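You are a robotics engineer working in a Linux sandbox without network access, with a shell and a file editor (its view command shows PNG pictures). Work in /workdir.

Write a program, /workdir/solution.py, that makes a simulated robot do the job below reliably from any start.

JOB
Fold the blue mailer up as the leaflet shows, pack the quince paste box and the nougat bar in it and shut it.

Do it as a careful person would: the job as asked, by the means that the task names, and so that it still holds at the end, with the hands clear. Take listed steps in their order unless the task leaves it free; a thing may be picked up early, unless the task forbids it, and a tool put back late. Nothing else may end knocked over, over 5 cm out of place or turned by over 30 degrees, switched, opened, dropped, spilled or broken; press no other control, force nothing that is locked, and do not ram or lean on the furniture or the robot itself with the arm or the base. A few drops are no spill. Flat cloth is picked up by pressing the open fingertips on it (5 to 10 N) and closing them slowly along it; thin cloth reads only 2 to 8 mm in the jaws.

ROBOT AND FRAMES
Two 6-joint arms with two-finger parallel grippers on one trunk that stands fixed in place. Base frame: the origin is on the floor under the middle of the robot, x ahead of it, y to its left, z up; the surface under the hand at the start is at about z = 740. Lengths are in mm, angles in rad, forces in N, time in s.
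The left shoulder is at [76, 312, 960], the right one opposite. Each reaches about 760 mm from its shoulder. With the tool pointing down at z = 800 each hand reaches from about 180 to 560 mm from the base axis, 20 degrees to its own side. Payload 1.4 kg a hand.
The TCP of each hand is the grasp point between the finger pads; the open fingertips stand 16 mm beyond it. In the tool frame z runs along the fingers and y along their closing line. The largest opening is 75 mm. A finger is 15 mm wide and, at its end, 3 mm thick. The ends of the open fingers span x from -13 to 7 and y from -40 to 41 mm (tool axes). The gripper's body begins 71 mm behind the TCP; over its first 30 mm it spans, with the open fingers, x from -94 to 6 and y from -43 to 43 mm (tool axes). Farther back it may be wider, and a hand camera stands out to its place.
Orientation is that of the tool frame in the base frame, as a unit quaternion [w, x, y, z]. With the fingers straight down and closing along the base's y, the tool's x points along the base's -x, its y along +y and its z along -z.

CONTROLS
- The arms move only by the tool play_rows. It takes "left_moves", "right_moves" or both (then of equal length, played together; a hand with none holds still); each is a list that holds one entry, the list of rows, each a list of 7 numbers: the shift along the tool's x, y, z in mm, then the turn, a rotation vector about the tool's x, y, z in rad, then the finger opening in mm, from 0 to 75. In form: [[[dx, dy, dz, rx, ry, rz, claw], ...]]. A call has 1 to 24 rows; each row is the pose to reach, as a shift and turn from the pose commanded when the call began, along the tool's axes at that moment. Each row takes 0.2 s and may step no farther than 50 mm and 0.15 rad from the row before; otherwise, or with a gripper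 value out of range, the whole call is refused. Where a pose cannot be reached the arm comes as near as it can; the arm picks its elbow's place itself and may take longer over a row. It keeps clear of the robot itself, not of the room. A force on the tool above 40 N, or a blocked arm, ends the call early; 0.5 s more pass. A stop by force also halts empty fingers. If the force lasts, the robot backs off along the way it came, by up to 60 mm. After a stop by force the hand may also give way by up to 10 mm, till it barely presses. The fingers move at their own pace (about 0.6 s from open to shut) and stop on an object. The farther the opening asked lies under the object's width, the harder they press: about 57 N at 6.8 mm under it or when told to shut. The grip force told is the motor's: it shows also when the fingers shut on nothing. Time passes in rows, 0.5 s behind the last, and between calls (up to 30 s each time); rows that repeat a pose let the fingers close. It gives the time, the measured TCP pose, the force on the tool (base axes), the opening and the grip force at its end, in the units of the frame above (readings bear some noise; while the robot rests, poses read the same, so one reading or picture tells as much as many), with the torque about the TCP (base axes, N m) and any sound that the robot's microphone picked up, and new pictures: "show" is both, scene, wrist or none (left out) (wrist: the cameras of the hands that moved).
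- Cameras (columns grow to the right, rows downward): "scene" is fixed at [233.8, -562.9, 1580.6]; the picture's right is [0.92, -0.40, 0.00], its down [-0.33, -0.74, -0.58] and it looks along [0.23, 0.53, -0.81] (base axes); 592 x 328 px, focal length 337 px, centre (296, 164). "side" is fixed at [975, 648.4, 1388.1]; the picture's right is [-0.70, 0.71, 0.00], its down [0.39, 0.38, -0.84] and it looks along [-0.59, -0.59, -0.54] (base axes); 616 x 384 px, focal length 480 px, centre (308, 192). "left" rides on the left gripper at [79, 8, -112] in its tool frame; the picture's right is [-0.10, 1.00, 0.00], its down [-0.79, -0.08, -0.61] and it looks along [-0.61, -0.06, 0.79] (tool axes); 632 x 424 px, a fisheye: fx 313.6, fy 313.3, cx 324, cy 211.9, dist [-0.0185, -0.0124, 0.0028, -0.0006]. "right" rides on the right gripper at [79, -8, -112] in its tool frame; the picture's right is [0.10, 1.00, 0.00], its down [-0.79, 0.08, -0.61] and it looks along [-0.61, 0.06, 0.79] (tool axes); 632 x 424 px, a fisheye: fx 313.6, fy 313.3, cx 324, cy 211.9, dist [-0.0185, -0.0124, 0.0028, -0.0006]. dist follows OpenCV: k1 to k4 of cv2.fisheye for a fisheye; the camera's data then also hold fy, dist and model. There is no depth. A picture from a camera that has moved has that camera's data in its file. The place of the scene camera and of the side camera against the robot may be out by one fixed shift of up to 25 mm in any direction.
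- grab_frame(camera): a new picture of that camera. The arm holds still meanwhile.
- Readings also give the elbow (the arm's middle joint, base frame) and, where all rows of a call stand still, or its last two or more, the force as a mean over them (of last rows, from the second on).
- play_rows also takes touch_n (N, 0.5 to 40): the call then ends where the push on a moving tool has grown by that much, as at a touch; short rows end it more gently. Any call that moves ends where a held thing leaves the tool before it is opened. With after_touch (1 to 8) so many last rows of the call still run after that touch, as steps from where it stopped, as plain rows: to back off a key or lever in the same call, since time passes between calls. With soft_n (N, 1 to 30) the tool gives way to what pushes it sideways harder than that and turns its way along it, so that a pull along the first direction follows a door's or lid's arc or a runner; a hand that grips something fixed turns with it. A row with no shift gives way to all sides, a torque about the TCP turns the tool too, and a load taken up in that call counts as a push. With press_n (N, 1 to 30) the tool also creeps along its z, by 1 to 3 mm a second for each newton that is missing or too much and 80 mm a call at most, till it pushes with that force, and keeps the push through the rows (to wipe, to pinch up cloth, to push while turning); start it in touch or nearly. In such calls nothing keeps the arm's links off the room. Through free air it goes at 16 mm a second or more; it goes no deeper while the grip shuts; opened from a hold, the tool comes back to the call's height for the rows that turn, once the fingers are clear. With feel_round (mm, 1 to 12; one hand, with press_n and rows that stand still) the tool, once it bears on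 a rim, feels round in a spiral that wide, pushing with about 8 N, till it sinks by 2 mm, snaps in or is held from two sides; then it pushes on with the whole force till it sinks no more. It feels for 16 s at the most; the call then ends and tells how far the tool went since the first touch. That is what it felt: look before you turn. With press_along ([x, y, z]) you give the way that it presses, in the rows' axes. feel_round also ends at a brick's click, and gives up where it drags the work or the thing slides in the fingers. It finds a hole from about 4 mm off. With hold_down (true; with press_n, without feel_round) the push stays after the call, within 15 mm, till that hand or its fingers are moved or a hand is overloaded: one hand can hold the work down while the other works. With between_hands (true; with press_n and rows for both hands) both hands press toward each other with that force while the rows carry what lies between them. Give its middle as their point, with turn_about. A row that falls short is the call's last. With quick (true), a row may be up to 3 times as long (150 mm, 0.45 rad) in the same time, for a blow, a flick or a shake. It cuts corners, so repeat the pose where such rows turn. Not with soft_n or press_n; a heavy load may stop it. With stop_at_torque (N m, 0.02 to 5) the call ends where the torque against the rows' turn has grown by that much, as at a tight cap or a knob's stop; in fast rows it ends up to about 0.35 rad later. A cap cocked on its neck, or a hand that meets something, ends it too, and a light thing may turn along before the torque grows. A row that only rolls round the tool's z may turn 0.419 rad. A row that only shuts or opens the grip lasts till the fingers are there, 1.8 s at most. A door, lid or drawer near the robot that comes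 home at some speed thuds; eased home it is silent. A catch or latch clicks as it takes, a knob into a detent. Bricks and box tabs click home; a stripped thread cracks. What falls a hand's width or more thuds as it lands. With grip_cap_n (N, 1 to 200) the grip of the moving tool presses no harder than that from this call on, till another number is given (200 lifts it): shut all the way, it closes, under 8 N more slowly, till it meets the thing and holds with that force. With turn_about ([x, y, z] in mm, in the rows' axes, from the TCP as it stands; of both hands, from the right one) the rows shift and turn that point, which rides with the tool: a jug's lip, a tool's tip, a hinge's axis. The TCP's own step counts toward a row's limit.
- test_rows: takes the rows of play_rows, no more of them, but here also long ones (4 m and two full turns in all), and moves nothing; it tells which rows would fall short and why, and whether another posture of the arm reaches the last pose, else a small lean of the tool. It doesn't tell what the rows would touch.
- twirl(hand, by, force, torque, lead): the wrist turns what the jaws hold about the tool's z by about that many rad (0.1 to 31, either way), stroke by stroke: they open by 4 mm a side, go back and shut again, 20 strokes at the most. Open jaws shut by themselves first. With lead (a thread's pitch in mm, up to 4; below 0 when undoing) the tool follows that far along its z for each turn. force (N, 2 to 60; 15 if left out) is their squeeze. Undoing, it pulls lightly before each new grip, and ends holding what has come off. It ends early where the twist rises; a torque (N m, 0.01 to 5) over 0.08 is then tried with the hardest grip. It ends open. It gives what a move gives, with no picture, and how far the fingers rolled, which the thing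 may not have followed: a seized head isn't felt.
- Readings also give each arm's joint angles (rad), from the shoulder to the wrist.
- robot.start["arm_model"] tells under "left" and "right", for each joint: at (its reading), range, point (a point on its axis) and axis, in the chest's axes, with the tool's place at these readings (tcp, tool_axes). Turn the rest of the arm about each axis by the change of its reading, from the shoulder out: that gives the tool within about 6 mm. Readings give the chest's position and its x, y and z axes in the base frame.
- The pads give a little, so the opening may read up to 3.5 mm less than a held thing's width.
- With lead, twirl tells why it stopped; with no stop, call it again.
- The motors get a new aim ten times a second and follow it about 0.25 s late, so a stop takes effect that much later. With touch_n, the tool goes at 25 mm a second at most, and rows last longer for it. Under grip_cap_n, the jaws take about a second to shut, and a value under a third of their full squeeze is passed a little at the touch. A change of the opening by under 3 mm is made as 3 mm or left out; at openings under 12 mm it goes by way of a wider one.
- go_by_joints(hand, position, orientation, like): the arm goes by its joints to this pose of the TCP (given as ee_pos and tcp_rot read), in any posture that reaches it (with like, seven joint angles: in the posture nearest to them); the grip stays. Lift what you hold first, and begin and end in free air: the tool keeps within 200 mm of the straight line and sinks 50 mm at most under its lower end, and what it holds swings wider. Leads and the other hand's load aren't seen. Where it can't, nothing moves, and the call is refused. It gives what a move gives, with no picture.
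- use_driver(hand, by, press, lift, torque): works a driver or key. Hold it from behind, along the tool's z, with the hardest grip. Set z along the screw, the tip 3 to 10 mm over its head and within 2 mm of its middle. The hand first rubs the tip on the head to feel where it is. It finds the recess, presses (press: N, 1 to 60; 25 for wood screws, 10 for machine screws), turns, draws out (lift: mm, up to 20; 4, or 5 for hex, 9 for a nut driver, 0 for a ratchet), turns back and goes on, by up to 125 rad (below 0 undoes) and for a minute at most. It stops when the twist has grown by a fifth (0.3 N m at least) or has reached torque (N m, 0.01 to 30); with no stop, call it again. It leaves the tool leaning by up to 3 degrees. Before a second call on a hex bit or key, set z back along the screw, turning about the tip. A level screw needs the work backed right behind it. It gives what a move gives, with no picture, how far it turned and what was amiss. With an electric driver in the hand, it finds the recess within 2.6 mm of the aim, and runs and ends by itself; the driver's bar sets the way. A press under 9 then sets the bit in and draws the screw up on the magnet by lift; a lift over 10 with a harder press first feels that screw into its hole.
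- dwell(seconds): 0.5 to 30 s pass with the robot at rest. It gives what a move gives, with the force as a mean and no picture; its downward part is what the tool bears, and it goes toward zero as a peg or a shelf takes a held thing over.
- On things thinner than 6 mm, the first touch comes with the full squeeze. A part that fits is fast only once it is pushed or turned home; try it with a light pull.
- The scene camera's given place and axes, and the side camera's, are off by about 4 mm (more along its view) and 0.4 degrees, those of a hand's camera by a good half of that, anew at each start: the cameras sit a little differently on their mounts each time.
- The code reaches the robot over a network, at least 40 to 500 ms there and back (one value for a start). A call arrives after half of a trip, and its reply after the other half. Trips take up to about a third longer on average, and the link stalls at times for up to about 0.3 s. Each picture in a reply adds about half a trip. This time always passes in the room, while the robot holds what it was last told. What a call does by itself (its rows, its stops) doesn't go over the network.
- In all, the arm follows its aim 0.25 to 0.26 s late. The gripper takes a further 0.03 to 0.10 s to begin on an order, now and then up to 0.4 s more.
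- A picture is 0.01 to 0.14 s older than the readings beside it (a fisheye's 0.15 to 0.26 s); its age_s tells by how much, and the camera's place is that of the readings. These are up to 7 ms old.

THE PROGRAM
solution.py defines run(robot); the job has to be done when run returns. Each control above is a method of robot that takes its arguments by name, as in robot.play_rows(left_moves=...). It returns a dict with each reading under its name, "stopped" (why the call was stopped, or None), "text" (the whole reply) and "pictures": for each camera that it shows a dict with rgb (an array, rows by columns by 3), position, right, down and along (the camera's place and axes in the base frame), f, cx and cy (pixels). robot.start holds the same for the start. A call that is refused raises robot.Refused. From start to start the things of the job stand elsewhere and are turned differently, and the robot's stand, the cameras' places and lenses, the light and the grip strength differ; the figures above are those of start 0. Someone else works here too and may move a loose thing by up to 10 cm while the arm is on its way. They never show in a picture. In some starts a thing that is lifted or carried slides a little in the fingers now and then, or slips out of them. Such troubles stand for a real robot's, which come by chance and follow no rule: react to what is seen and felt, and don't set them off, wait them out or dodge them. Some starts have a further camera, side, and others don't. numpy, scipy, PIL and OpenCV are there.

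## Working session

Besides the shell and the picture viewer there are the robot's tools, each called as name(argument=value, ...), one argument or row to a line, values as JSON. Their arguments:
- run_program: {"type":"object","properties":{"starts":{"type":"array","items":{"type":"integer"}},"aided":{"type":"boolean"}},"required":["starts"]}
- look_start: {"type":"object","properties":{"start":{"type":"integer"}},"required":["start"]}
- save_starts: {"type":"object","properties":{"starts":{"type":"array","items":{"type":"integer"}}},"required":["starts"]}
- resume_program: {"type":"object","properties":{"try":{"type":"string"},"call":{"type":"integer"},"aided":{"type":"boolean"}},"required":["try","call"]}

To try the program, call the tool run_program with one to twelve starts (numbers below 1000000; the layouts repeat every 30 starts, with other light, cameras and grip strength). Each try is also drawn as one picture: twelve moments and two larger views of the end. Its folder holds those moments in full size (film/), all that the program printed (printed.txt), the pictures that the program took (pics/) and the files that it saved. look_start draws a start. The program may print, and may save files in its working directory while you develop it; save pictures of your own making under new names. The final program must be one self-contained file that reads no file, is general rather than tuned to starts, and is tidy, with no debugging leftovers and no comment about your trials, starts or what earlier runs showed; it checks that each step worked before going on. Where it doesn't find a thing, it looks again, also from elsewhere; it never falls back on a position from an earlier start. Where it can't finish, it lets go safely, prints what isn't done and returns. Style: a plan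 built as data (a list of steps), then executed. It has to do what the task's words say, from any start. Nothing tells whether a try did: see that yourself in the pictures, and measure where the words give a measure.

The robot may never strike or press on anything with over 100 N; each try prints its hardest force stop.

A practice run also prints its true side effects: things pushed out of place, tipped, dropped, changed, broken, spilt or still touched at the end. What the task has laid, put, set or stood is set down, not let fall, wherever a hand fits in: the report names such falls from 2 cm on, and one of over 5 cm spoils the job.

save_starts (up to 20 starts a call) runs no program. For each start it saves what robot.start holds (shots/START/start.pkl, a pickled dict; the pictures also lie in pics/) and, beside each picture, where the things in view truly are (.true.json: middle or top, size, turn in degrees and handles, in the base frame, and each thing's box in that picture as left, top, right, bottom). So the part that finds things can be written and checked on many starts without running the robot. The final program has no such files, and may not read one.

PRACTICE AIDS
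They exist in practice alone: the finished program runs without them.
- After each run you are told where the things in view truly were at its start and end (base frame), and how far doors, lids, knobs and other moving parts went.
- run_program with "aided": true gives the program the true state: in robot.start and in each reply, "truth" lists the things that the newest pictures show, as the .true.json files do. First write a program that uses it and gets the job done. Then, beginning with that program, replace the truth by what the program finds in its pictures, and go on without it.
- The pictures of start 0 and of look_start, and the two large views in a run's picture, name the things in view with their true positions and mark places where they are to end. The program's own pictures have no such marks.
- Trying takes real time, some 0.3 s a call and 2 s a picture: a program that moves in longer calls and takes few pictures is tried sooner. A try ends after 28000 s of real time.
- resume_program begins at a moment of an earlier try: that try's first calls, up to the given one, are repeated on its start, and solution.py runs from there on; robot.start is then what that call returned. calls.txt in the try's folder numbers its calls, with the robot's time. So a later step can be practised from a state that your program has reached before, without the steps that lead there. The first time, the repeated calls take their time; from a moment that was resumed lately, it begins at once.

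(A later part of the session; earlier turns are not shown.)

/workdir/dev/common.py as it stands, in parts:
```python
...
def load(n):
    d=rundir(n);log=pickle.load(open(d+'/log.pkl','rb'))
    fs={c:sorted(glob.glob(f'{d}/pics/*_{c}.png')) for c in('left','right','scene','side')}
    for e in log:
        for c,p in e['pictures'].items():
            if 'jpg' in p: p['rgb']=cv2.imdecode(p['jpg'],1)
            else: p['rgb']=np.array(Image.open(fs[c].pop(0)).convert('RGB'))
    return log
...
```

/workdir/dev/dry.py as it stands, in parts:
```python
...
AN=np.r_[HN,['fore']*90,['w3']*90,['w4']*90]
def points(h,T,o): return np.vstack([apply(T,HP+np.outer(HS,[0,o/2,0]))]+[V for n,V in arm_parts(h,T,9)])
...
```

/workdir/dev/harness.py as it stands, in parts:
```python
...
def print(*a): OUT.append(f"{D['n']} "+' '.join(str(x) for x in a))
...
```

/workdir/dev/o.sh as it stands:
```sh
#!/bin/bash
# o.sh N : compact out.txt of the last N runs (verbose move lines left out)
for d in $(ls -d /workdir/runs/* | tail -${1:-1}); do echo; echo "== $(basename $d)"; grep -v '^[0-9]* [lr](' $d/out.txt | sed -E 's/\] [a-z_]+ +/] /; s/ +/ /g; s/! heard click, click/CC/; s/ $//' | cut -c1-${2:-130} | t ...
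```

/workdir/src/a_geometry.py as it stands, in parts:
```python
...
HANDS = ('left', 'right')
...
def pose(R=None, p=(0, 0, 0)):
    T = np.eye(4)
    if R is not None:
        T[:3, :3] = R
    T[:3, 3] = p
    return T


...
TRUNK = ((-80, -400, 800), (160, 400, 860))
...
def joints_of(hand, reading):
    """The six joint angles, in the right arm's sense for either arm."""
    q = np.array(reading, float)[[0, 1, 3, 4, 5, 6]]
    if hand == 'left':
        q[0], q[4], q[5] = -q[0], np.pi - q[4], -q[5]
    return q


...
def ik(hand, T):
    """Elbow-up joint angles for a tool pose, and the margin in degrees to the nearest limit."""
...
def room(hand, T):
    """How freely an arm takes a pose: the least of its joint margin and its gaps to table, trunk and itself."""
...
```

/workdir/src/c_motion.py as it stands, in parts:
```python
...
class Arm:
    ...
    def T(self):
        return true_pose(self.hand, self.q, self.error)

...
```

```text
truly, parts that move: blue mailer left lid wing turns from 90 (shut) to 0 (open) degrees: 0 at the start, -0.1 to 155.7 on the way, 92.8 at the end; blue mailer left back ear turns from 90 (shut) to 0 (open) degrees: 0 at the start, -20 to 155.6 on the way, 89.5 at the end; blue mailer lid turns from 90 (shut) to 0 (open) degrees: -0 at the start, -3.3 to 91.3 on the way, 91.3 at the end; blue mailer tuck flap turns from 90 (shut) to 0 (open) degrees: -0 at the start, -0 to 111.4 on the way, 88.2 at the end; blue mailer back wall turns from 90 (shut) to 0 (open) degrees: -0 at the start, -0 to 144.7 on the way, 91 at the end; blue mailer left outer wall turns from 90 (shut) to 0 (open) degrees: -0 at the start, -0.1 to 90.4 on the way, 89.6 at the end; blue mailer left wall top turns from 90 (shut) to 0 (open) degrees: 0 at the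 start, 0 to 98.1 on the way, 83.6 at the end; blue mailer left inner wall turns from 90 (shut) to 0 (open) degrees: 0 at the start, 0 to 98.6 on the way, 95.7 at the end

start 92: the program ran to its end; ended at 1844 s after 855 calls; force stops 0; side effects: none; picture: runs/066_start92/film.png
truly, at the start (base frame, mm): blue mailer middle [427.0, -142.0, 741.0], turned 31.0 degrees; quince paste box middle [370.0, 394.0, 749.0], turned 3.0 degrees; blue mailer inside top [425.0, -139.0, 743.0], turned 31.0 degrees; nougat bar middle [637.0, -241.0, 748.0], turned -102.0 degrees; blue mailer left outer wall middle [316.0, -210.0, 741.0], turned to -0.0 degrees (shut 90.0, open 0.0); blue mailer left wall top middle [286.0, -228.0, 741.0], turned to -0.0 degrees (shut 90.0, open 0.0); blue mailer left inner wall middle [257.0, -246.0, 741.0], turned to 0.0 degrees (shut 90.0, open 0.0); blue mailer left front ear middle [370.0, -281.0, 741.0], turned to -0.0 degrees (shut 90.0, open 0.0); blue mailer left back ear middle [277.0, -129.0, 741.0], turned to 0.0 degrees (shut 90.0, open 0.0); blue mailer front wall middle [474.0, -219.0, 741.0], turned to 0.0 degrees (shut 90.0, open 0.0); blue mailer back wall middle [380.0, -65.0, 741.0], turned to -0.0 degrees (shut 90.0, open 0.0); blue mailer left lid wing middle [239.0, -46.0, 741.0], turned to 0.0 degrees (shut 90.0, open 0.0); blue mailer lid middle [333.0, 11.0, 741.0], turned to -0.0 degrees (shut 90.0, open 0.0); blue mailer right outer wall middle [538.0, -74.0, 741.0], turned to -0.0 degrees (shut 90.0, open 0.0); blue mailer right front ear middle [577.0, -155.0, 741.0], turned to -0.0 degrees (shut 90.0, open 0.0); blue mailer right back ear middle [484.0, -3.0, 741.0], turned to 0.0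 degrees (shut 90.0, open 0.0)
truly, at the end (base frame, mm): blue mailer middle [469.0, 18.0, 741.0], turned -48.0 degrees; quince paste box middle [470.0, 32.0, 752.0], turned -50.0 degrees; blue mailer inside top [472.0, 21.0, 743.0], turned -48.0 degrees; nougat bar middle [485.0, 12.0, 770.0], turned 129.0 degrees; blue mailer left wall top middle [405.0, 89.0, 805.0], turned to 82.4 degrees (shut 90.0, open 0.0); blue mailer left back ear middle [429.0, 110.0, 771.0], turned to 89.5 degrees (shut 90.0, open 0.0); blue mailer left outer wall middle [403.0, 91.0, 773.0], turned to 89.6 degrees (shut 90.0, open 0.0); blue mailer left inner wall middle [407.0, 86.0, 774.0], turned to 96.9 degrees (shut 90.0, open 0.0); blue mailer left lid wing middle [413.0, 81.0, 779.0], turned to 96.8 degrees (shut 90.0, open 0.0); blue mailer left front ear middle [380.0, 67.0, 772.0], turned to 89.5 degrees (shut 90.0, open 0.0); blue mailer right front ear middle [508.0, -74.0, 772.0], turned to 89.5 degrees (shut 90.0, open 0.0); blue mailer right wall top middle [533.0, -52.0, 805.0], turned to 81.2 degrees (shut 90.0, open 0.0); blue mailer front wall middle [425.0, -22.0, 773.0], turned to 89.3 degrees (shut 90.0, open 0.0); blue mailer lid middle [469.0, 19.0, 802.0], turned to 91.5 degrees (shut 90.0, open 0.0); blue mailer tuck flap middle [427.0, -19.0, 772.0], turned to 88.1 degrees (shut 90.0, open 0.0); blue mailer back wall middle [512.0, 58.0, 773.0], turned to 90.8 degrees (shut 90.0, open 0.0)
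truly, parts that move: blue mailer left outer wall turns from 90 (shut) to 0 (open) degrees: -0 at the start, -0 to 90.4 on the way, 89.6 at the end; blue mailer left wall top turns from 90 (shut) to 0 (open) degrees: -0 at the start, -0 to 99.5 on the way, 82.4 at the end; blue mailer left inner wall turns from 90 (shut) to 0 (open) degrees: 0 at the start, 0 to 107.1 on the way, 96.9 at the end; blue mailer left front ear turns from 90 (shut) to 0 (open) degrees: -0 at the start, -25.2 to 156.4 on the way, 89.5 at the end; blue mailer left back ear turns from 90 (shut) to 0 (open) degrees: 0 at the start, -23.7 to 155.5 on the way, 89.5 at the end; blue mailer front wall turns from 90 (shut) to 0 (open) degrees: 0 at the start, 0 to 147 on the way, 89.3 at the end; blue mailer back wall turns from 90 (shut) to 0 (open) degrees: -0 at the start, -0 to 146.1 on the way, 90.8 at the end; blue mailer left lid wing turns from 90 (shut) to 0 (open) degrees: 0 at the start, 0 to 162.2 on the way, 96.8 at the end

start 94: the program ran to its end; ended at 1469 s after 802 calls; force stops 0; side effects: none; picture: runs/066_start94/film.png
truly, at the start (base frame, mm): blue mailer middle [436.0, 46.0, 741.0], turned -62.0 degrees; quince paste box middle [482.0, 404.0, 749.0], turned 97.0 degrees; blue mailer inside top [440.0, 48.0, 743.0], turned -62.0 degrees; nougat bar middle [464.0, -362.0, 748.0], turned 47.0 degrees; blue mailer right front ear middle [416.0, -103.0, 741.0], turned to -0.0 degrees (shut 90.0, open 0.0); blue mailer front wall middle [357.0, 3.0, 741.0], turned to 0.0 degrees (shut 90.0, open 0.0); blue mailer left front ear middle [300.0, 110.0, 741.0], turned to -0.0 degrees (shut 90.0, open 0.0); blue mailer left outer wall middle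 [374.0, 161.0, 741.0], turned to -0.0 degrees (shut 90.0, open 0.0); blue mailer left wall top middle [358.0, 191.0, 741.0], turned to 0.0 degrees (shut 90.0, open 0.0); blue mailer left inner wall middle [342.0, 221.0, 741.0], turned to 0.0 degrees (shut 90.0, open 0.0); blue mailer right outer wall middle [498.0, -68.0, 741.0], turned to -0.0 degrees (shut 90.0, open 0.0); blue mailer right wall top middle [515.0, -99.0, 741.0], turned to 0.0 degrees (shut 90.0, open 0.0); blue mailer left back ear middle [457.0, 195.0, 741.0], turned to 0.0 degrees (shut 90.0, open 0.0); blue mailer right inner wall middle [531.0, -129.0, 741.0], turned to 0.0 degrees (shut 90.0, open 0.0); blue mailer back wall middle [516.0, 89.0, 741.0], turned to -0.0 degrees (shut 90.0, open 0.0); blue mailer right back ear middle [573.0, -18.0, 741.0], turned to 0.0 degrees (shut 90.0, open 0.0)
truly, at the end (base frame, mm): blue mailer middle [435.0, -8.0, 741.0], turned -56.0 degrees; quince paste box middle [431.0, 2.0, 752.0], turned -59.0 degrees; blue mailer inside top [438.0, -6.0, 743.0], turned -56.0 degrees; nougat bar middle [446.0, -19.0, 770.0], turned -59.0 degrees; blue mailer left wall top middle [381.0, 71.0, 805.0], turned to 82.1 degrees (shut 90.0, open 0.0); blue mailer left back ear middle [408.0, 89.0, 771.0], turned to 89.5 degrees (shut 90.0, open 0.0); blue mailer left outer wall middle [379.0, 73.0, 773.0], turned to 89.6 degrees (shut 90.0, open 0.0); blue mailer left lid wing middle [387.0, 64.0, 779.0], turned to 91.4 degrees (shut 90.0, open 0.0); blue mailer left inner wall middle [383.0, 68.0, 774.0], turned to 97.2 degrees (shut 90.0, open 0.0); blue mailer left front ear middle [354.0, 52.0, 772.0], turned to 89.5 degrees (shut 90.0, open 0.0); blue mailer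 right wall top middle [488.0, -87.0, 805.0], turned to 80.7 degrees (shut 90.0, open 0.0); blue mailer right front ear middle [461.0, -105.0, 772.0], turned to 89.5 degrees (shut 90.0, open 0.0); blue mailer front wall middle [385.0, -41.0, 773.0], turned to 89.3 degrees (shut 90.0, open 0.0); blue mailer tuck flap middle [388.0, -40.0, 772.0], turned to 88.1 degrees (shut 90.0, open 0.0); blue mailer right lid wing middle [483.0, -78.0, 779.0], turned to 95.2 degrees (shut 90.0, open 0.0); blue mailer right outer wall middle [490.0, -90.0, 773.0], turned to 89.6 degrees (shut 90.0, open 0.0)
truly, parts that move: blue mailer right front ear turns from 90 (shut) to 0 (open) degrees: -0 at the start, -34.4 to 156.2 on the way, 89.5 at the end; blue mailer front wall turns from 90 (shut) to 0 (open) degrees: 0 at the start, 0 to 149.8 on the way, 89.3 at the end; blue mailer left front ear turns from 90 (shut) to 0 (open) degrees: -0 at the start, -34.4 to 157.5 on the way, 89.5 at the end; blue mailer left outer wall turns from 90 (shut) to 0 (open) degrees: -0 at the start, -0 to 90.5 on the way, 89.6 at the end; blue mailer left wall top turns from 90 (shut) to 0 (open) degrees: 0 at the start, 0 to 99.2 on the way, 82.1 at the end; blue mailer left inner wall turns from 90 (shut) to 0 (open) degrees: 0 at the start, 0 to 108.1 on the way, 97.2 at the end; blue mailer right outer wall turns from 90 (shut) to 0 (open) degrees: -0 at the start, -0 to 90.4 on the way, 89.6 at the end; blue mailer right wall top turns from 90 (shut) to 0 (open) degrees: 0 at the start, 0 to 99.5 on the way, 80.7 at the end

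start 95: the program ran to its end; ended at 1593 s after 833 calls; force stops 0; side effects: none; picture: runs/066_start95/film.png
truly, at the start (base frame, mm): blue mailer middle [432.0, -64.0, 741.0], turned -61.0 degrees; quince paste box middle [590.0, 311.0, 749.0], turned 98.0 degrees; blue mailer inside top [436.0, -62.0, 743.0], turned -61.0 degrees; nougat bar middle [522.0, -364.0, 748.0], turned -65.0 degrees; blue mailer front wall middle [353.0, -107.0, 741.0], turned to 0.0 degrees (shut 90.0, open 0.0); blue mailer left front ear middle [296.0, 0.0, 741.0], turned to -0.0 degrees (shut 90.0, open 0.0); blue mailer right front ear middle [412.0, -213.0, 741.0], turned to -0.0 degrees (shut 90.0, open 0.0); blue mailer left outer wall middle [370.0, 50.0, 741.0], turned to -0.0 degrees (shut 90.0, open 0.0); blue mailer right outer wall middle [494.0, -178.0, 741.0], turned to -0.0 degrees (shut 90.0, open 0.0); blue mailer left wall top middle [354.0, 81.0, 741.0], turned to 0.0 degrees (shut 90.0, open 0.0); blue mailer right wall top middle [511.0, -209.0, 741.0], turned to 0.0 degrees (shut 90.0, open 0.0); blue mailer back wall middle [512.0, -21.0, 741.0], turned to -0.0 degrees (shut 90.0, open 0.0); blue mailer left inner wall middle [337.0, 111.0, 741.0], turned to 0.0 degrees (shut 90.0, open 0.0); blue mailer right inner wall middle [527.0, -239.0, 741.0], turned to 0.0 degrees (shut 90.0, open 0.0); blue mailer left back ear middle [453.0, 85.0, 741.0], turned to 0.0 degrees (shut 90.0, open 0.0); blue mailer right back ear middle [569.0, -128.0, 741.0], turned to 0.0 degrees (shut 90.0, open 0.0)
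truly, at the end (base frame, mm): blue mailer middle [456.0, 2.0, 741.0], turned -52.0 degrees; quince paste box middle [457.0, 20.0, 752.0], turned -53.0 degrees; blue mailer inside top [460.0, 5.0, 743.0], turned -52.0 degrees; nougat bar middle [471.0, 4.0, 770.0], turned 126.0 degrees; blue mailer left wall top middle [398.0, 78.0, 805.0], turned to 82.1 degrees (shut 90.0, open 0.0); blue mailer left back ear middle [424.0, 97.0, 771.0], turned to 89.5 degrees (shut 90.0, open 0.0); blue mailer left outer wall middle [396.0, 80.0, 773.0], turned to 89.6 degrees (shut 90.0, open 0.0); blue mailer left lid wing middle [404.0, 72.0, 779.0], turned to 90.6 degrees (shut 90.0, open 0.0); blue mailer left inner wall middle [401.0, 75.0, 774.0], turned to 97.2 degrees (shut 90.0, open 0.0); blue mailer left front ear middle [372.0, 58.0, 772.0], turned to 89.5 degrees (shut 90.0, open 0.0); blue mailer right front ear middle [488.0, -93.0, 772.0], turned to 89.5 degrees (shut 90.0, open 0.0); blue mailer right wall top middle [515.0, -73.0, 805.0], turned to 80.7 degrees (shut 90.0, open 0.0); blue mailer front wall middle [409.0, -34.0, 773.0], turned to 89.3 degrees (shut 90.0, open 0.0); blue mailer tuck flap middle [412.0, -32.0, 772.0], turned to 88.1 degrees (shut 90.0, open 0.0); blue mailer lid middle [457.0, 3.0, 802.0], turned to 91.5 degrees (shut 90.0, open 0.0); blue mailer right lid wing middle [511.0, -66.0, 779.0], turned to 89.1 degrees (shut 90.0, open 0.0)
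truly, parts that move: blue mailer front wall turns from 90 (shut) to 0 (open) degrees: 0 at the start, 0 to 148.3 on the way, 89.3 at the end; blue mailer left front ear turns from 90 (shut) to 0 (open) degrees: -0 at the start, -27.8 to 158.4 on the way, 89.5 at the end; blue mailer right front ear turns from 90 (shut) to 0 (open) degrees: -0 at the start, -27.8 to 155.3 on the way, 89.5 at the end; blue mailer left outer wall turns from 90 (shut) to 0 (open) degrees: -0 at the start, -0 to 90.4 on the way, 89.6 at the end; blue mailer right outer wall turns from 90 (shut) to 0 (open) degrees: -0 at the start, -0 to 90.4 on the way, 89.6 at the end; blue mailer left wall top turns from 90 (shut) to 0 (open) degrees: 0 at the start, 0 to 99.5 on the way, 82.1 at the end; blue mailer right wall top turns from 90 (shut) to 0 (open) degrees: 0 at the start, 0 to 99.7 on the way, 80.7 at the end; blue mailer back wall turns from 90 (shut) to 0 (open) degrees: -0 at the start, -0 to 146 on the way, 90.8 at the end

start 102: the program ran to its end; ended at 1595 s after 847 calls; force stops 0; side effects: none; picture: runs/066_start102/film.png
truly, at the start (base frame, mm): blue mailer middle [533.0, -36.0, 741.0], turned 67.0 degrees; quince paste box middle [668.0, 288.0, 749.0], turned 173.0 degrees; blue mailer inside top [529.0, -35.0, 743.0], turned 67.0 degrees; nougat bar middle [401.0, -265.0, 748.0], turned -29.0 degrees; blue mailer left back ear middle [403.0, -113.0, 741.0], turned to 0.0 degrees (shut 90.0, open 0.0); blue mailer left inner wall middle [454.0, -219.0, 741.0], turned to 0.0 degrees (shut 90.0, open 0.0); blue mailer left lid wing middle [324.0, -67.0, 741.0], turned to 0.0 degrees (shut 90.0, open 0.0); blue mailer left wall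 top middle [468.0, -188.0, 741.0], turned to 0.0 degrees (shut 90.0, open 0.0); blue mailer left outer wall middle [482.0, -156.0, 741.0], turned to -0.0 degrees (shut 90.0, open 0.0); blue mailer back wall middle [450.0, -1.0, 741.0], turned to -0.0 degrees (shut 90.0, open 0.0); blue mailer left front ear middle [567.0, -183.0, 741.0], turned to -0.0 degrees (shut 90.0, open 0.0); blue mailer lid middle [368.0, 34.0, 741.0], turned to -0.0 degrees (shut 90.0, open 0.0); blue mailer tuck flap middle [290.0, 68.0, 741.0], turned to -0.0 degrees (shut 90.0, open 0.0); blue mailer front wall middle [616.0, -72.0, 741.0], turned to 0.0 degrees (shut 90.0, open 0.0); blue mailer right lid wing middle [411.0, 136.0, 741.0], turned to 0.0 degrees (shut 90.0, open 0.0); blue mailer right back ear middle [499.0, 110.0, 741.0], turned to 0.0 degrees (shut 90.0, open 0.0)
truly, at the end (base frame, mm): blue mailer middle [447.0, 15.0, 741.0], turned -50.0 degrees; quince paste box middle [449.0, 31.0, 752.0], turned 129.0 degrees; blue mailer inside top [450.0, 18.0, 743.0], turned -50.0 degrees; nougat bar middle [457.0, 12.0, 770.0], turned 126.0 degrees; blue mailer left wall top middle [386.0, 89.0, 805.0], turned to 81.8 degrees (shut 90.0, open 0.0); blue mailer left back ear middle [411.0, 109.0, 771.0], turned to 89.5 degrees (shut 90.0, open 0.0); blue mailer left outer wall middle [384.0, 91.0, 773.0], turned to 89.6 degrees (shut 90.0, open 0.0); blue mailer left lid wing middle [393.0, 82.0, 779.0], turned to 93.5 degrees (shut 90.0, open 0.0); blue mailer left inner wall middle [388.0, 86.0, 774.0], turned to 97.5 degrees (shut 90.0, open 0.0); blue mailer left front ear middle [361.0, 68.0, 772.0], turned to 89.5 degrees (shut 90.0, open 0.0); blue mailer right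 front ear middle [482.0, -79.0, 772.0], turned to 89.5 degrees (shut 90.0, open 0.0); blue mailer right wall top middle [507.0, -58.0, 805.0], turned to 81.0 degrees (shut 90.0, open 0.0); blue mailer lid middle [447.0, 16.0, 802.0], turned to 91.5 degrees (shut 90.0, open 0.0); blue mailer front wall middle [401.0, -23.0, 773.0], turned to 89.3 degrees (shut 90.0, open 0.0); blue mailer back wall middle [492.0, 53.0, 773.0], turned to 90.8 degrees (shut 90.0, open 0.0); blue mailer right lid wing middle [503.0, -51.0, 779.0], turned to 91.0 degrees (shut 90.0, open 0.0)
truly, parts that move: blue mailer left back ear turns from 90 (shut) to 0 (open) degrees: 0 at the start, -20.5 to 158.6 on the way, 89.5 at the end; blue mailer left inner wall turns from 90 (shut) to 0 (open) degrees: 0 at the start, 0 to 106.8 on the way, 97.5 at the end; blue mailer left lid wing turns from 90 (shut) to 0 (open) degrees: 0 at the start, 0 to 156.8 on the way, 93.5 at the end; blue mailer left wall top turns from 90 (shut) to 0 (open) degrees: 0 at the start, 0 to 99.4 on the way, 81.8 at the end; blue mailer left outer wall turns from 90 (shut) to 0 (open) degrees: -0 at the start, -0 to 90.4 on the way, 89.6 at the end; blue mailer back wall turns from 90 (shut) to 0 (open) degrees: -0 at the start, -0.2 to 144.9 on the way, 90.8 at the end; blue mailer left front ear turns from 90 (shut) to 0 (open) degrees: -0 at the start, -27.8 to 158 on the way, 89.5 at the end; blue mailer lid turns from 90 (shut) to 0 (open) degrees: -0 at the start, -5.9 to 91.5 on the way, 91.5 at the end
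```

```bash
cd /workdir/dev
./o.sh 10 90
```

```text
== 066_start102
55 [0] misfit 1.8 2.4 err (4.8,4.0,0.6);76 [1];95 [2];114 [3];169 [4];236 [5] misfit 2.0 3.4 err (0.5,0.6,-0.1);309 [6] F36;330 [7] lfe-13 F89 rfe-13;373 look (0,0,0) rbe1/-8;394 [8] rW-9 lbe-9 rbe-9 B86;431 [9] rbe87 B65;455 [10] rfe94;498 [11] lbe92;522 [12] lfe91;552 CC;560 [13] lI99 lT80 lbe90 lO90 B88;591 CC;599 [14] rbe90 rI99 rT80 rO90 rfe90;650 [15];697 [16] B90 F91;713 look (-1,-4,0);733 [17] lW94;774 [18] rW91;809 [19] T57 L12;847 look (-1,-1,0) T73/88;847 [20] T88 L92;847 END;847 t=1594 real=2612;
== 066_start115
23 ROOM 1 left (-14,4,155,-13,122,-35) (289,128,828);53 [0] misfit 2.2 3.1 err (0.5,-9.8,-1.6);74 [1];93 [2];114 [3];143 [4];210 [5] misfit 2.5 4.1 err (-0.1,0.5,-0.2);259 [6] F35;280 [7] lfe-13 rfe-13 F88;323 look (-1,1,0) rbe1/-6;344 [8] lbe-10 B86 L10 rbe-10 rW-5;381 [9] B69 rbe90;409 look (0,0,0) F81/90;409 [10] rfe93;452 [11] lbe91;476 look (0,-2,0) lfe0/93;500 [12] lfe93;527 CC;535 [13] lT80 lO90 lI99 B88 lfe90;579 look (1,1,0) rI21/1 rT0/12;601 ! stopped the held thing;605 CC;613 [14] lT82 rI99 L7 rT80 rfe90 rO90;656 look (4,6,-1);664 [15];699 ! stopped the held thing;700 pack the nougat bar: the nougat bar slipped out of the fingers;756 [16] F90;768 look (-1,-4,0);772 look (0,-4,0);786 fold the left wing: the move ended early: ["row 8 (row 8: the arm would meet the robot;787 ROOM 0 left (-50,-7,158,-29,67,-10) (317,84,879);788 letting go: the move ended early: ["row 4 (row 4: the arm would meet the robot's body;;789 ROOM 0 left (-55,-22,161,-17,63,-13) (283,95,901);790 letting go: the move ended early: ["row 4 (row 4: the arm would meet the robot's body;;791 ROOM 0 left (-55,-22,161,-17,63,-13) (284,96,900);792 letting go: the move ended early: ["row 4 (row 4: the arm would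 meet the robot's body;;792 [17] lW93;793 ROOM 0 left (-55,-22,161,-17,63,-13) (283,96,900);794 fold the right wing: the move ended early: ["row 4 (row 4: the arm would meet the robo;795 ROOM 0 left (-55,-22,161,-17,63,-13) (283,96,900);796 letting go: the move ended early: ["row 4 (row 4: the arm would meet the robot's body;;797 ROOM 0 left (-55,-22,161,-17,63,-13) (283,96,900);798 letting go: the move ended early: ["row 4 (row 4: the arm would meet the robot's body;;799 ROOM 0 left (-54,-18,161,-20,64,-13) (291,92,896);800 letting go: the move ended early: ["row 4 (row 4: the arm would meet the robot's body;;801 ROOM 0 left (-54,-18,161,-20,64,-13) (291,93,896);802 fold the right wing: the move ended early: ["row 4 (row 4: the arm would meet the robo;803 ROOM 0 left (-54,-18,161,-20,64,-13) (291,92,896);804 letting go: the move ended early: ["row 4 (row 4: the arm would meet the robot's body;;805 ROOM 0 left (-54,-18,161,-20,64,-13) (291,93,895);806 letting go: the move ended early: ["row 4 (row 4: the arm would meet the robot's body;;807 ROOM 0 left (-54,-19,161,-20,64,-13) (291,93,896);808 letting go: the move ended early: ["row 4 (row 4: the arm would meet the robot's body;;809 ROOM 0 left (-54,-19,161,-20,64,-13) (291,93,896);810 fold the right wing: the move ended early: ["row 4 (row 4: the arm would meet the robo;811 ROOM 0 left (-54,-19,161,-20,64,-13) (290,93,896);812 letting go: the move ended early: ["row 4 (row 4: the arm would meet the robot's body;;813 ROOM 0 left (-54,-19,161,-20,64,-13) (291,93,897);814 letting go: the move ended early: ["row 4 (row 4: the arm would meet the robot's body;;815 ROOM 0 left (-54,-19,161,-20,64,-13) (290,93,897);816 letting go: the move ended early: ["row 4 (row 4: the arm would meet the robot's body;;816 [18] FAILED;816 t=1479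 real=2472;
== 066_start117
20 find the blank and measure the arms: the move ended early: ["row 17 (row 17: the arm wo;22 letting go: the move ended early: ["row 4 (row 4: the arm would meet the robot's body; ;24 letting go: the move ended early: ["row 4 (row 4: the arm would meet the robot's body; ;26 letting go: the move ended early: ["row 4 (row 4: the arm would meet the robot's body; ;27 find the blank and measure the arms: the move ended early: ["row 1 (row 1: the arm woul;31 look (6,-1,0);80 [0] misfit 2.4 4.5 err (3.3,-8.9,-0.8);101 [1];122 [2];141 [3];183 [4];250 [5] misfit 2.7 4.3 err (0.3,-1.6,-0.3);299 [6] F36;320 [7] lfe-13 F88 rfe-13;365 look (-1,3,0) rbe1/-10;386 [8] lbe-11 B86 rbe-11 rW-11;423 [9] B67 rbe91;451 look (0,-1,0) F80/88;451 [10] rfe92;494 [11] lbe94;518 [12] lfe90;541 ! stopped the held thing;546 CC;554 [13] lO90 lT80 lI99 lbe90 B88;586 CC;594 [14] rfe90 rO90 rT81 rI99;646 [15];692 [16] F90;728 [17] lW90;769 [18] rW86;804 [19] B91 L12 T58;841 look (0,-1,0) T74/88;841 [20] L91 rW89 T88;841 END;841 t=1681 real=2624;
== 066_start78
15 bad sighting left;39 find the blank and measure the arms: the move ended early: ["row 20 (row 20: the arm wo;42 letting go: the move ended early: ["row 2 (row 2: the arm would meet the robot's body; ;44 letting go: the move ended early: ["row 4 (row 4: the arm would meet the robot's body; ;46 letting go: the move ended early: ["row 4 (row 4: the arm would meet the robot's body; ;47 find the blank and measure the arms: the move ended early: ["row 1 (row 1: the arm woul;51 look (-14,12,2);62 bad sighting left;101 [0] misfit 2.8 15.0 err (-12.8,12.2,1.9);120 [1];139 [2];160 [3];176 [4];190 bad sighting left;196 bad sighting left;206 bad sighting left;243 [5] misfit 3.3 20.4 err (-0.3,1.3,-0.0);292 [6] F36;313 [7] lfe-13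 F88 rfe-13;356 look (0,1,0) rbe-0/-8;377 [8] rbe-11 rW-10 B86 lbe-11;393 look (0,-4,0);414 [9] rbe89 B67;438 [10] rfe93;481 [11] lbe94;485 look (-2,-5,0) F84/91;489 look (-2,-4,0);509 [12] lfe96 F92;539 CC;547 look (-2,-4,0);547 [13] lfe90 B88 lO90 lT80 lI99 lbe90;582 CC;590 [14] rI99 rT80 rO90 rfe90;607 look (-5,-3,0);641 [15];654 look (4,2,1);689 [16];701 look (-3,-4,0);705 look (-1,-5,0);725 look (-4,-3,0) lW31/99;729 look (-5,-3,0);733 look (-5,-3,0);736 fold the left wing: the fingers do not have the wing;749 [17] F89 lW99;753 look (-4,-3,0);781 look (1,0,-1) rW84/92;781 [18] rW92;816 look (2,4,0);816 [19] B91 L10 T58;838 ! stopped the held thing;858 look (-2,-2,0) T74/88;858 [20] L91 T88;858 END;858 t=1571 real=2584;
== 066_start88
22 find the blank and measure the arms: the move ended early: ["row 12 (row 12: the arm wo;24 letting go: the move ended early: ["row 4 (row 4: the arm would meet the robot's body; ;26 letting go: the move ended early: ["row 4 (row 4: the arm would meet the robot's body; ;28 letting go: the move ended early: ["row 4 (row 4: the arm would meet the robot's body; ;29 find the blank and measure the arms: the move ended early: ["row 1 (row 1: the arm woul;33 letting go: the mailer is not seen as it should be;35 letting go: the mailer is not seen as it should be;37 letting go: the mailer is not seen as it should be;86 [0] misfit 2.0 3.8 err (5.6,6.5,0.7);107 [1];126 [2];145 [3];174 [4];241 [5] misfit 2.6 4.4 err (0.7,-0.7,0.0);290 [6] F37;311 [7] lfe-14 F89 rfe-14;354 look (2,2,0) rbe0/-9;375 [8] rW-9 rbe-10 lbe-10 B86;412 [9] rbe91 B67;440 look (0,1,0) F80/89;440 [10] rfe92;457 look (4,-1,1);483 [11] lbe95 B64;507 [12] lfe93;534 CC;542 [13] lfe90 lO90 lT81 lI98 lbe90 B88;578 CC;586 [14] rfe90 rI99 rO90 rT80;637 [15];684 [16] F91 B90;720 [17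] lW92;741 look (2,4,0);761 look (1,4,0);761 [18] rW89;796 [19] T58 L14;813 ! stopped the held thing;834 look (0,0,0) T72/88;834 [20] T88 L91;834 END;834 t=1629 real=2590;
== 066_start89
54 [0] misfit 2.6 5.6 err (2.2,2.6,0.4);75 [1];94 [2];115 [3];144 [4];212 [5] misfit 2.8 5.0 err (0.5,-0.9,-0.1);261 [6] F36;282 [7] F89 lfe-13 rfe-13;346 [8] rW-4 B87 L9 rbe-10 lbe-10;383 [9] B68 rbe90;411 [10] rfe91;428 look (2,-1,0) F81/89;449 [11] B71 lbe96;473 [12] lfe90;500 CC;508 [13] lO90 lT80 B88 lI99 lbe90;536 ! stopped the held thing;539 CC;547 [14] rO90 rT80 rI99 L6;599 [15];635 ! stopped the held thing;636 pack the nougat bar: the nougat bar slipped out of the fingers;691 [16];727 [17] lW95;768 [18] rW86;803 [19] T56 B91 L13;841 look (1,-2,0) T73/88;841 [20] rW89 T88 L92;841 END;841 t=1543 real=2516;
== 066_start91
53 [0] misfit 1.9 3.6 err (2.0,1.1,0.1);72 [1];93 [2];114 [3];143 [4];211 [5] misfit 2.7 4.8 err (-0.7,-0.4,-0.2);260 [6] F36;281 [7] rfe-13 lfe-13 F88;324 look (0,0,0) rbe1/-7;345 [8] lbe-9 L4 B86 rW-4 rbe-9;382 [9] B73 rbe90;406 [10] rfe91;444 [11] lbe90 B66;468 [12] lfe91;491 CC;491 ! stopped the held thing;500 [13] B88 lO90 lT82 lI97;530 CC;538 [14] rO90 rT80 rI99;590 [15] L2;638 [16] B90 F90;674 [17] lW93;715 [18] rW90 F88;750 look (-1,1,0) T50/56;750 [19] L14 T56;786 [20] L91 T88;786 END;786 t=1508 real=2465;
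== 066_start92
53 [0] misfit 1.8 4.6 err (-6.1,-3.1,-0.2);74 [1];93 [2];117 [3];172 [4];239 [5] misfit 2.3 5.4 err (0.1,0.6,-0.2);288 [6] F36;309 [7] lfe-12 F88 rfe-12;345 look (-2,1,0) rW9/17;352 look (-2,1,0) rbe-2/-8;373 [8] lbe-11 B87 rW-5 L6 rbe-11;410 [9] B67 rbe90;438 [10] rfe91;481 [11] lbe92;505 [12] lfe92;532 CC;540 [13] lfe90 lO90 lT81 lI98 F90 lbe90 B88;572 CC;580 [14] rO90 rT81 rI98;624 look (2,4,0);631 [15] L3;679 [16] B90;715 [17] lW97;781 [18] rW93;816 [19] T56 L15;855 look (-1,0,0) T74/88;855 [20] T88 L92;855 END;855 t=1843 real=2939;
== 066_start94
54 [0] misfit 2.0 4.3 err (6.9,11.7,1.7);75 [1];96 [2];115 [3];144 [4];211 [5] misfit 2.6 4.9 err (-0.5,-0.3,-0.3);260 [6] F36;281 [7] lfe-17 rfe-17 F90;321 ROOM 1 right (50,15,149,-32,77,-76) (317,-3,829);324 look (1,-1,0) rbe0/-8;345 [8] lbe-9 B85 rbe-9 rW-8;382 [9] B63 rbe92;406 [10] rfe92;453 [11] lbe90 B74;477 [12] lfe92;504 CC;512 [13] lI99 lT81 lO90 lfe90 B88;547 CC;555 [14] rfe90 rI99 rT80 rO90 rbe90;607 [15];655 [16];691 [17] lW92;728 [18] rW96;763 [19] B91 L14 T56;774 ! stopped the held thing;802 look (0,-1,0) T75/88;802 [20] L91 T88;802 END;802 t=1469 real=2424;
== 066_start95
55 [0] misfit 1.7 3.5 err (-0.5,5.9,0.9);76 [1];78 ROOM -6 left (7,74,14,92,90,-92) (582,319,860);80 quince err (8,2,0);81 ROOM -6 left (7,74,14,92,90,-92) (582,319,860);100 [2];121 [3];150 [4];217 [5] misfit 2.3 4.8 err (-0.2,1.0,-0.2);266 [6] F36;287 [7] rfe-13 F89 lfe-13;330 look (-1,-2,0) rbe-1/-7;351 [8] lbe-11 rbe-11 B87 L6 rW-3;388 [9] rbe90 B66;416 look (0,-1,0) F80/88;416 [10] rfe92;459 [11] lbe92;483 look (-1,-2,0) lfe0/92;507 [12] lfe92;534 CC;542 [13] lI99 lT80 lbe90 lO90 lfe90 B88;577 CC;585 [14] rfe90 rO90 rT80 rI99;637 [15] L4;685 [16];721 look (0,-2,1) lW98/91;721 [17] lW91;762 [18] rW86;797 [19] B91 L12 T56;833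 look (-1,-1,0) T73/88;833 [20] L92 T88 rW89;833 END;833 t=1592 real=2587;
```

```bash
cd /workdir/dev; cat > l9.py <<'E'
from dry import *
def rd(e,H):
    w,x,y,z=e[H+'_tcp_rot'];return pose(Rotation.from_quat([x,y,z,w]).as_matrix(),e[H+'_ee_pos'])
for r,ns in(('66.115',(786,788,794,800)),('66.117',(20,22,27,28,29)),('66.78',(39,42,47)),('66.88',(22,24,29))):
    for e in load(r,False):
        if e['n'] in ns:
            k=[k for k in e if 'out of reach' in k]
            if not k: print(r,e['n'],'ok');continue
            H=k[0].split()[0];T=rd(e,H);P=points(H,T,e[H+'_opening']);d=np.linalg.norm(P-np.clip(P,*TRUNK),axis=1)
            print(r,e['n'],H,np.degrees(joints_of(H,e[H+'_joint angles'])).round(),T[:3,3].round(),f'room {room(H,T):.0f}',{str(n):round(d[AN==n].min()) for n in set(AN) if d[AN==n].min()<90},P[P[:,0].argmin()].round(),AN[P[:,0].argmin()])
            if e['n'] in(786,): print(e[k[0]])
E
python3 l9.py
```

```text
66.115 786 left [-49. -10. 159. -25.  66. -12.] [315.  98. 879.] room 1 {'stalk': 19, 'body': 83, 'cam': 0} [  34.  295. 1238.] fore
row 8 (row 8: the arm would meet the robot's body; short by 13.0 mm and 0.0 rad)
66.115 788 left [-49. -10. 159. -25.  66. -12.] [315.  98. 878.] room 1 {'stalk': 19, 'body': 83, 'cam': 0} [  34.  295. 1238.] fore
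66.115 794 left [-49. -10. 159. -25.  66. -12.] [315.  98. 878.] room 1 {'stalk': 19, 'body': 83, 'cam': 0} [  34.  295. 1238.] fore
66.115 800 left [-49. -10. 159. -25.  66. -12.] [314.  98. 879.] room 2 {'stalk': 19, 'body': 82, 'fin': 89, 'cam': 0} [  33.  297. 1238.] fore
66.117 20 left [ -8. -38. 148.  30. 104.  -2.] [276. 228. 931.] room 27 {'cam': 76} [ -86.  311. 1182.] fore
66.117 22 left [ -8. -38. 148.  30. 104.  -1.] [276. 228. 931.] room 27 {'cam': 76} [ -86.  311. 1182.] fore
66.117 27 left [ -8. -38. 148.  30. 104.  -1.] [276. 228. 931.] room 27 {'cam': 76} [ -86.  311. 1182.] fore
66.117 28 ok
66.117 29 ok
66.78 39 right [ -3. -44. 152.  26.  68. -10.] [ 285. -255.  938.] room 23 {'cam': 63} [-109. -299. 1163.] fore
66.78 42 right [ -3. -44. 153.  26.  66. -10.] [ 283. -253.  937.] room 22 {'cam': 61} [-109. -298. 1163.] fore
66.78 47 right [ -3. -44. 153.  26.  66. -10.] [ 283. -252.  937.] room 22 {'cam': 61} [-109. -298. 1163.] fore
66.88 22 left [  0. -42. 153.  24. 116.  -2.] [278. 227. 932.] room 22 {'cam': 58} [-101.  292. 1170.] fore
66.88 24 left [  0. -42. 153.  25. 115.  -1.] [276. 228. 931.] room 22 {'cam': 58} [-101.  292. 1170.] fore
66.88 29 left [  1. -42. 153.  25. 116.  -1.] [276. 230. 931.] room 22 {'cam': 58} [-101.  292. 1169.] fore
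```

```bash
cd /workdir/dev; cat > l9.py <<'E'
from lib import *
for e in load('66.115',False):
    if 783<=e['n']<=787 and 'rows' in e: print(e['n'],e['belief'][2]['lid'],e['belief'][2]['back'],[T[:3,3].round().tolist() for h,T,o in e['rows']][::4],e['T']['left'][:3,3],e['left_ee_pos'])
import collections
W=collections.defaultdict(list)
for d in sorted(glob.glob('/workdir/runs/06[256]*')):
    r=f"{int(d.split('/')[-1][:3])}.{d.split('start')[1]}"
    log=load(r,False);ck=pickle.load(open(d+'/ck.pkl','rb'))
    for i in range(len(ck)-1):
        for H in HANDS:
            R=[(room(H,T),np.degrees(ik(H,T)[0][1])) for e in log if ck[i]['D']['n']<e['n']<=ck[i+1]['D']['n'] for h,T,_ in e.get('rows',())[::-3] if h==H]
            if R: W[i,H].append(np.min(R,0))
for k,v in W.items():
    v=np.array(v)
    if v[:,0].min()<7 or v[:,1].min()<-22: print(k,np.sort(v[:,0])[:8].round(),np.sort(v[:,1])[:4].round())
E
python3 l9.py
```

```text
784 8.555895387160787 89 [[411.0, 52.0, 872.0], [397.0, 68.0, 870.0], [375.0, 73.0, 867.0], [348.0, 75.0, 864.0]] [343.1  72.3 863.6] [348.1, 86.9, 856.0]
785 8.555895387160787 89 [[343.0, 72.0, 864.0]] [343.5  74.5 861.8] [347.8, 87.3, 855.7]
787 8.555895387160787 89 [[343.0, 72.0, 864.0], [326.0, 80.0, 874.0], [291.0, 95.0, 895.0]] [309.2  84.2 884.9] [314.9, 97.8, 878.5]
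(0, 'left') [2. 2. 4. 4. 5. 5. 6. 6.] [-53. -50. -47. -47.]
(0, 'right') [ 5.  6.  8.  8.  9.  9.  9. 10.] [-55. -47. -24. -24.]
(2, 'left') [-6.  3.  5.  7.  9. 11. 13. 14.] [-5. -5. -5. -5.]
(3, 'right') [ 5. 10. 11. 12. 15. 16. 17. 18.] [-5. -5. -5. -5.]
(4, 'left') [-9.  8. 13. 17. 18. 19. 19. 19.] [-15.  -9.  -8.  -7.]
(4, 'right') [-9.  1.  3.  5.  6.  8.  9. 12.] [-10. -10. -10. -10.]
(5, 'left') [13. 13. 13. 13. 13. 13. 13. 13.] [-26. -24. -24. -16.]
(5, 'right') [11. 13. 13. 13. 13. 13. 13. 13.] [-43. -24. -17. -12.]
(8, 'right') [-3. -2. -2. -1. -0.  0.  1.  1.] [-12. -12. -11. -11.]
(9, 'left') [ 6.  8.  9.  9. 10. 12. 12. 12.] [-4. -4. -4. -4.]
(15, 'right') [3. 3. 3. 3. 3. 3. 3. 3.] [-5. -5. -5. -5.]
(16, 'left') [3. 3. 3. 3. 3. 3. 3. 3.] [-5. -5. -5. -5.]
(17, 'left') [0. 0. 1. 3. 6. 6. 7. 9.] [-40. -40. -39. -38.]
(17, 'right') [-0. 19. 24. 24. 25. 25. 25. 25.] [-5. -5. -5. -5.]
(18, 'right') [ 3.  5.  5.  8. 10. 10. 12. 12.] [-40. -40. -39. -39.]
(19, 'right') [5. 5. 5. 5. 5. 5. 5. 5.] [-10.  -9.  -9.  -9.]
(3, 'left') [ 1. 19.] [-5. -5.]
```

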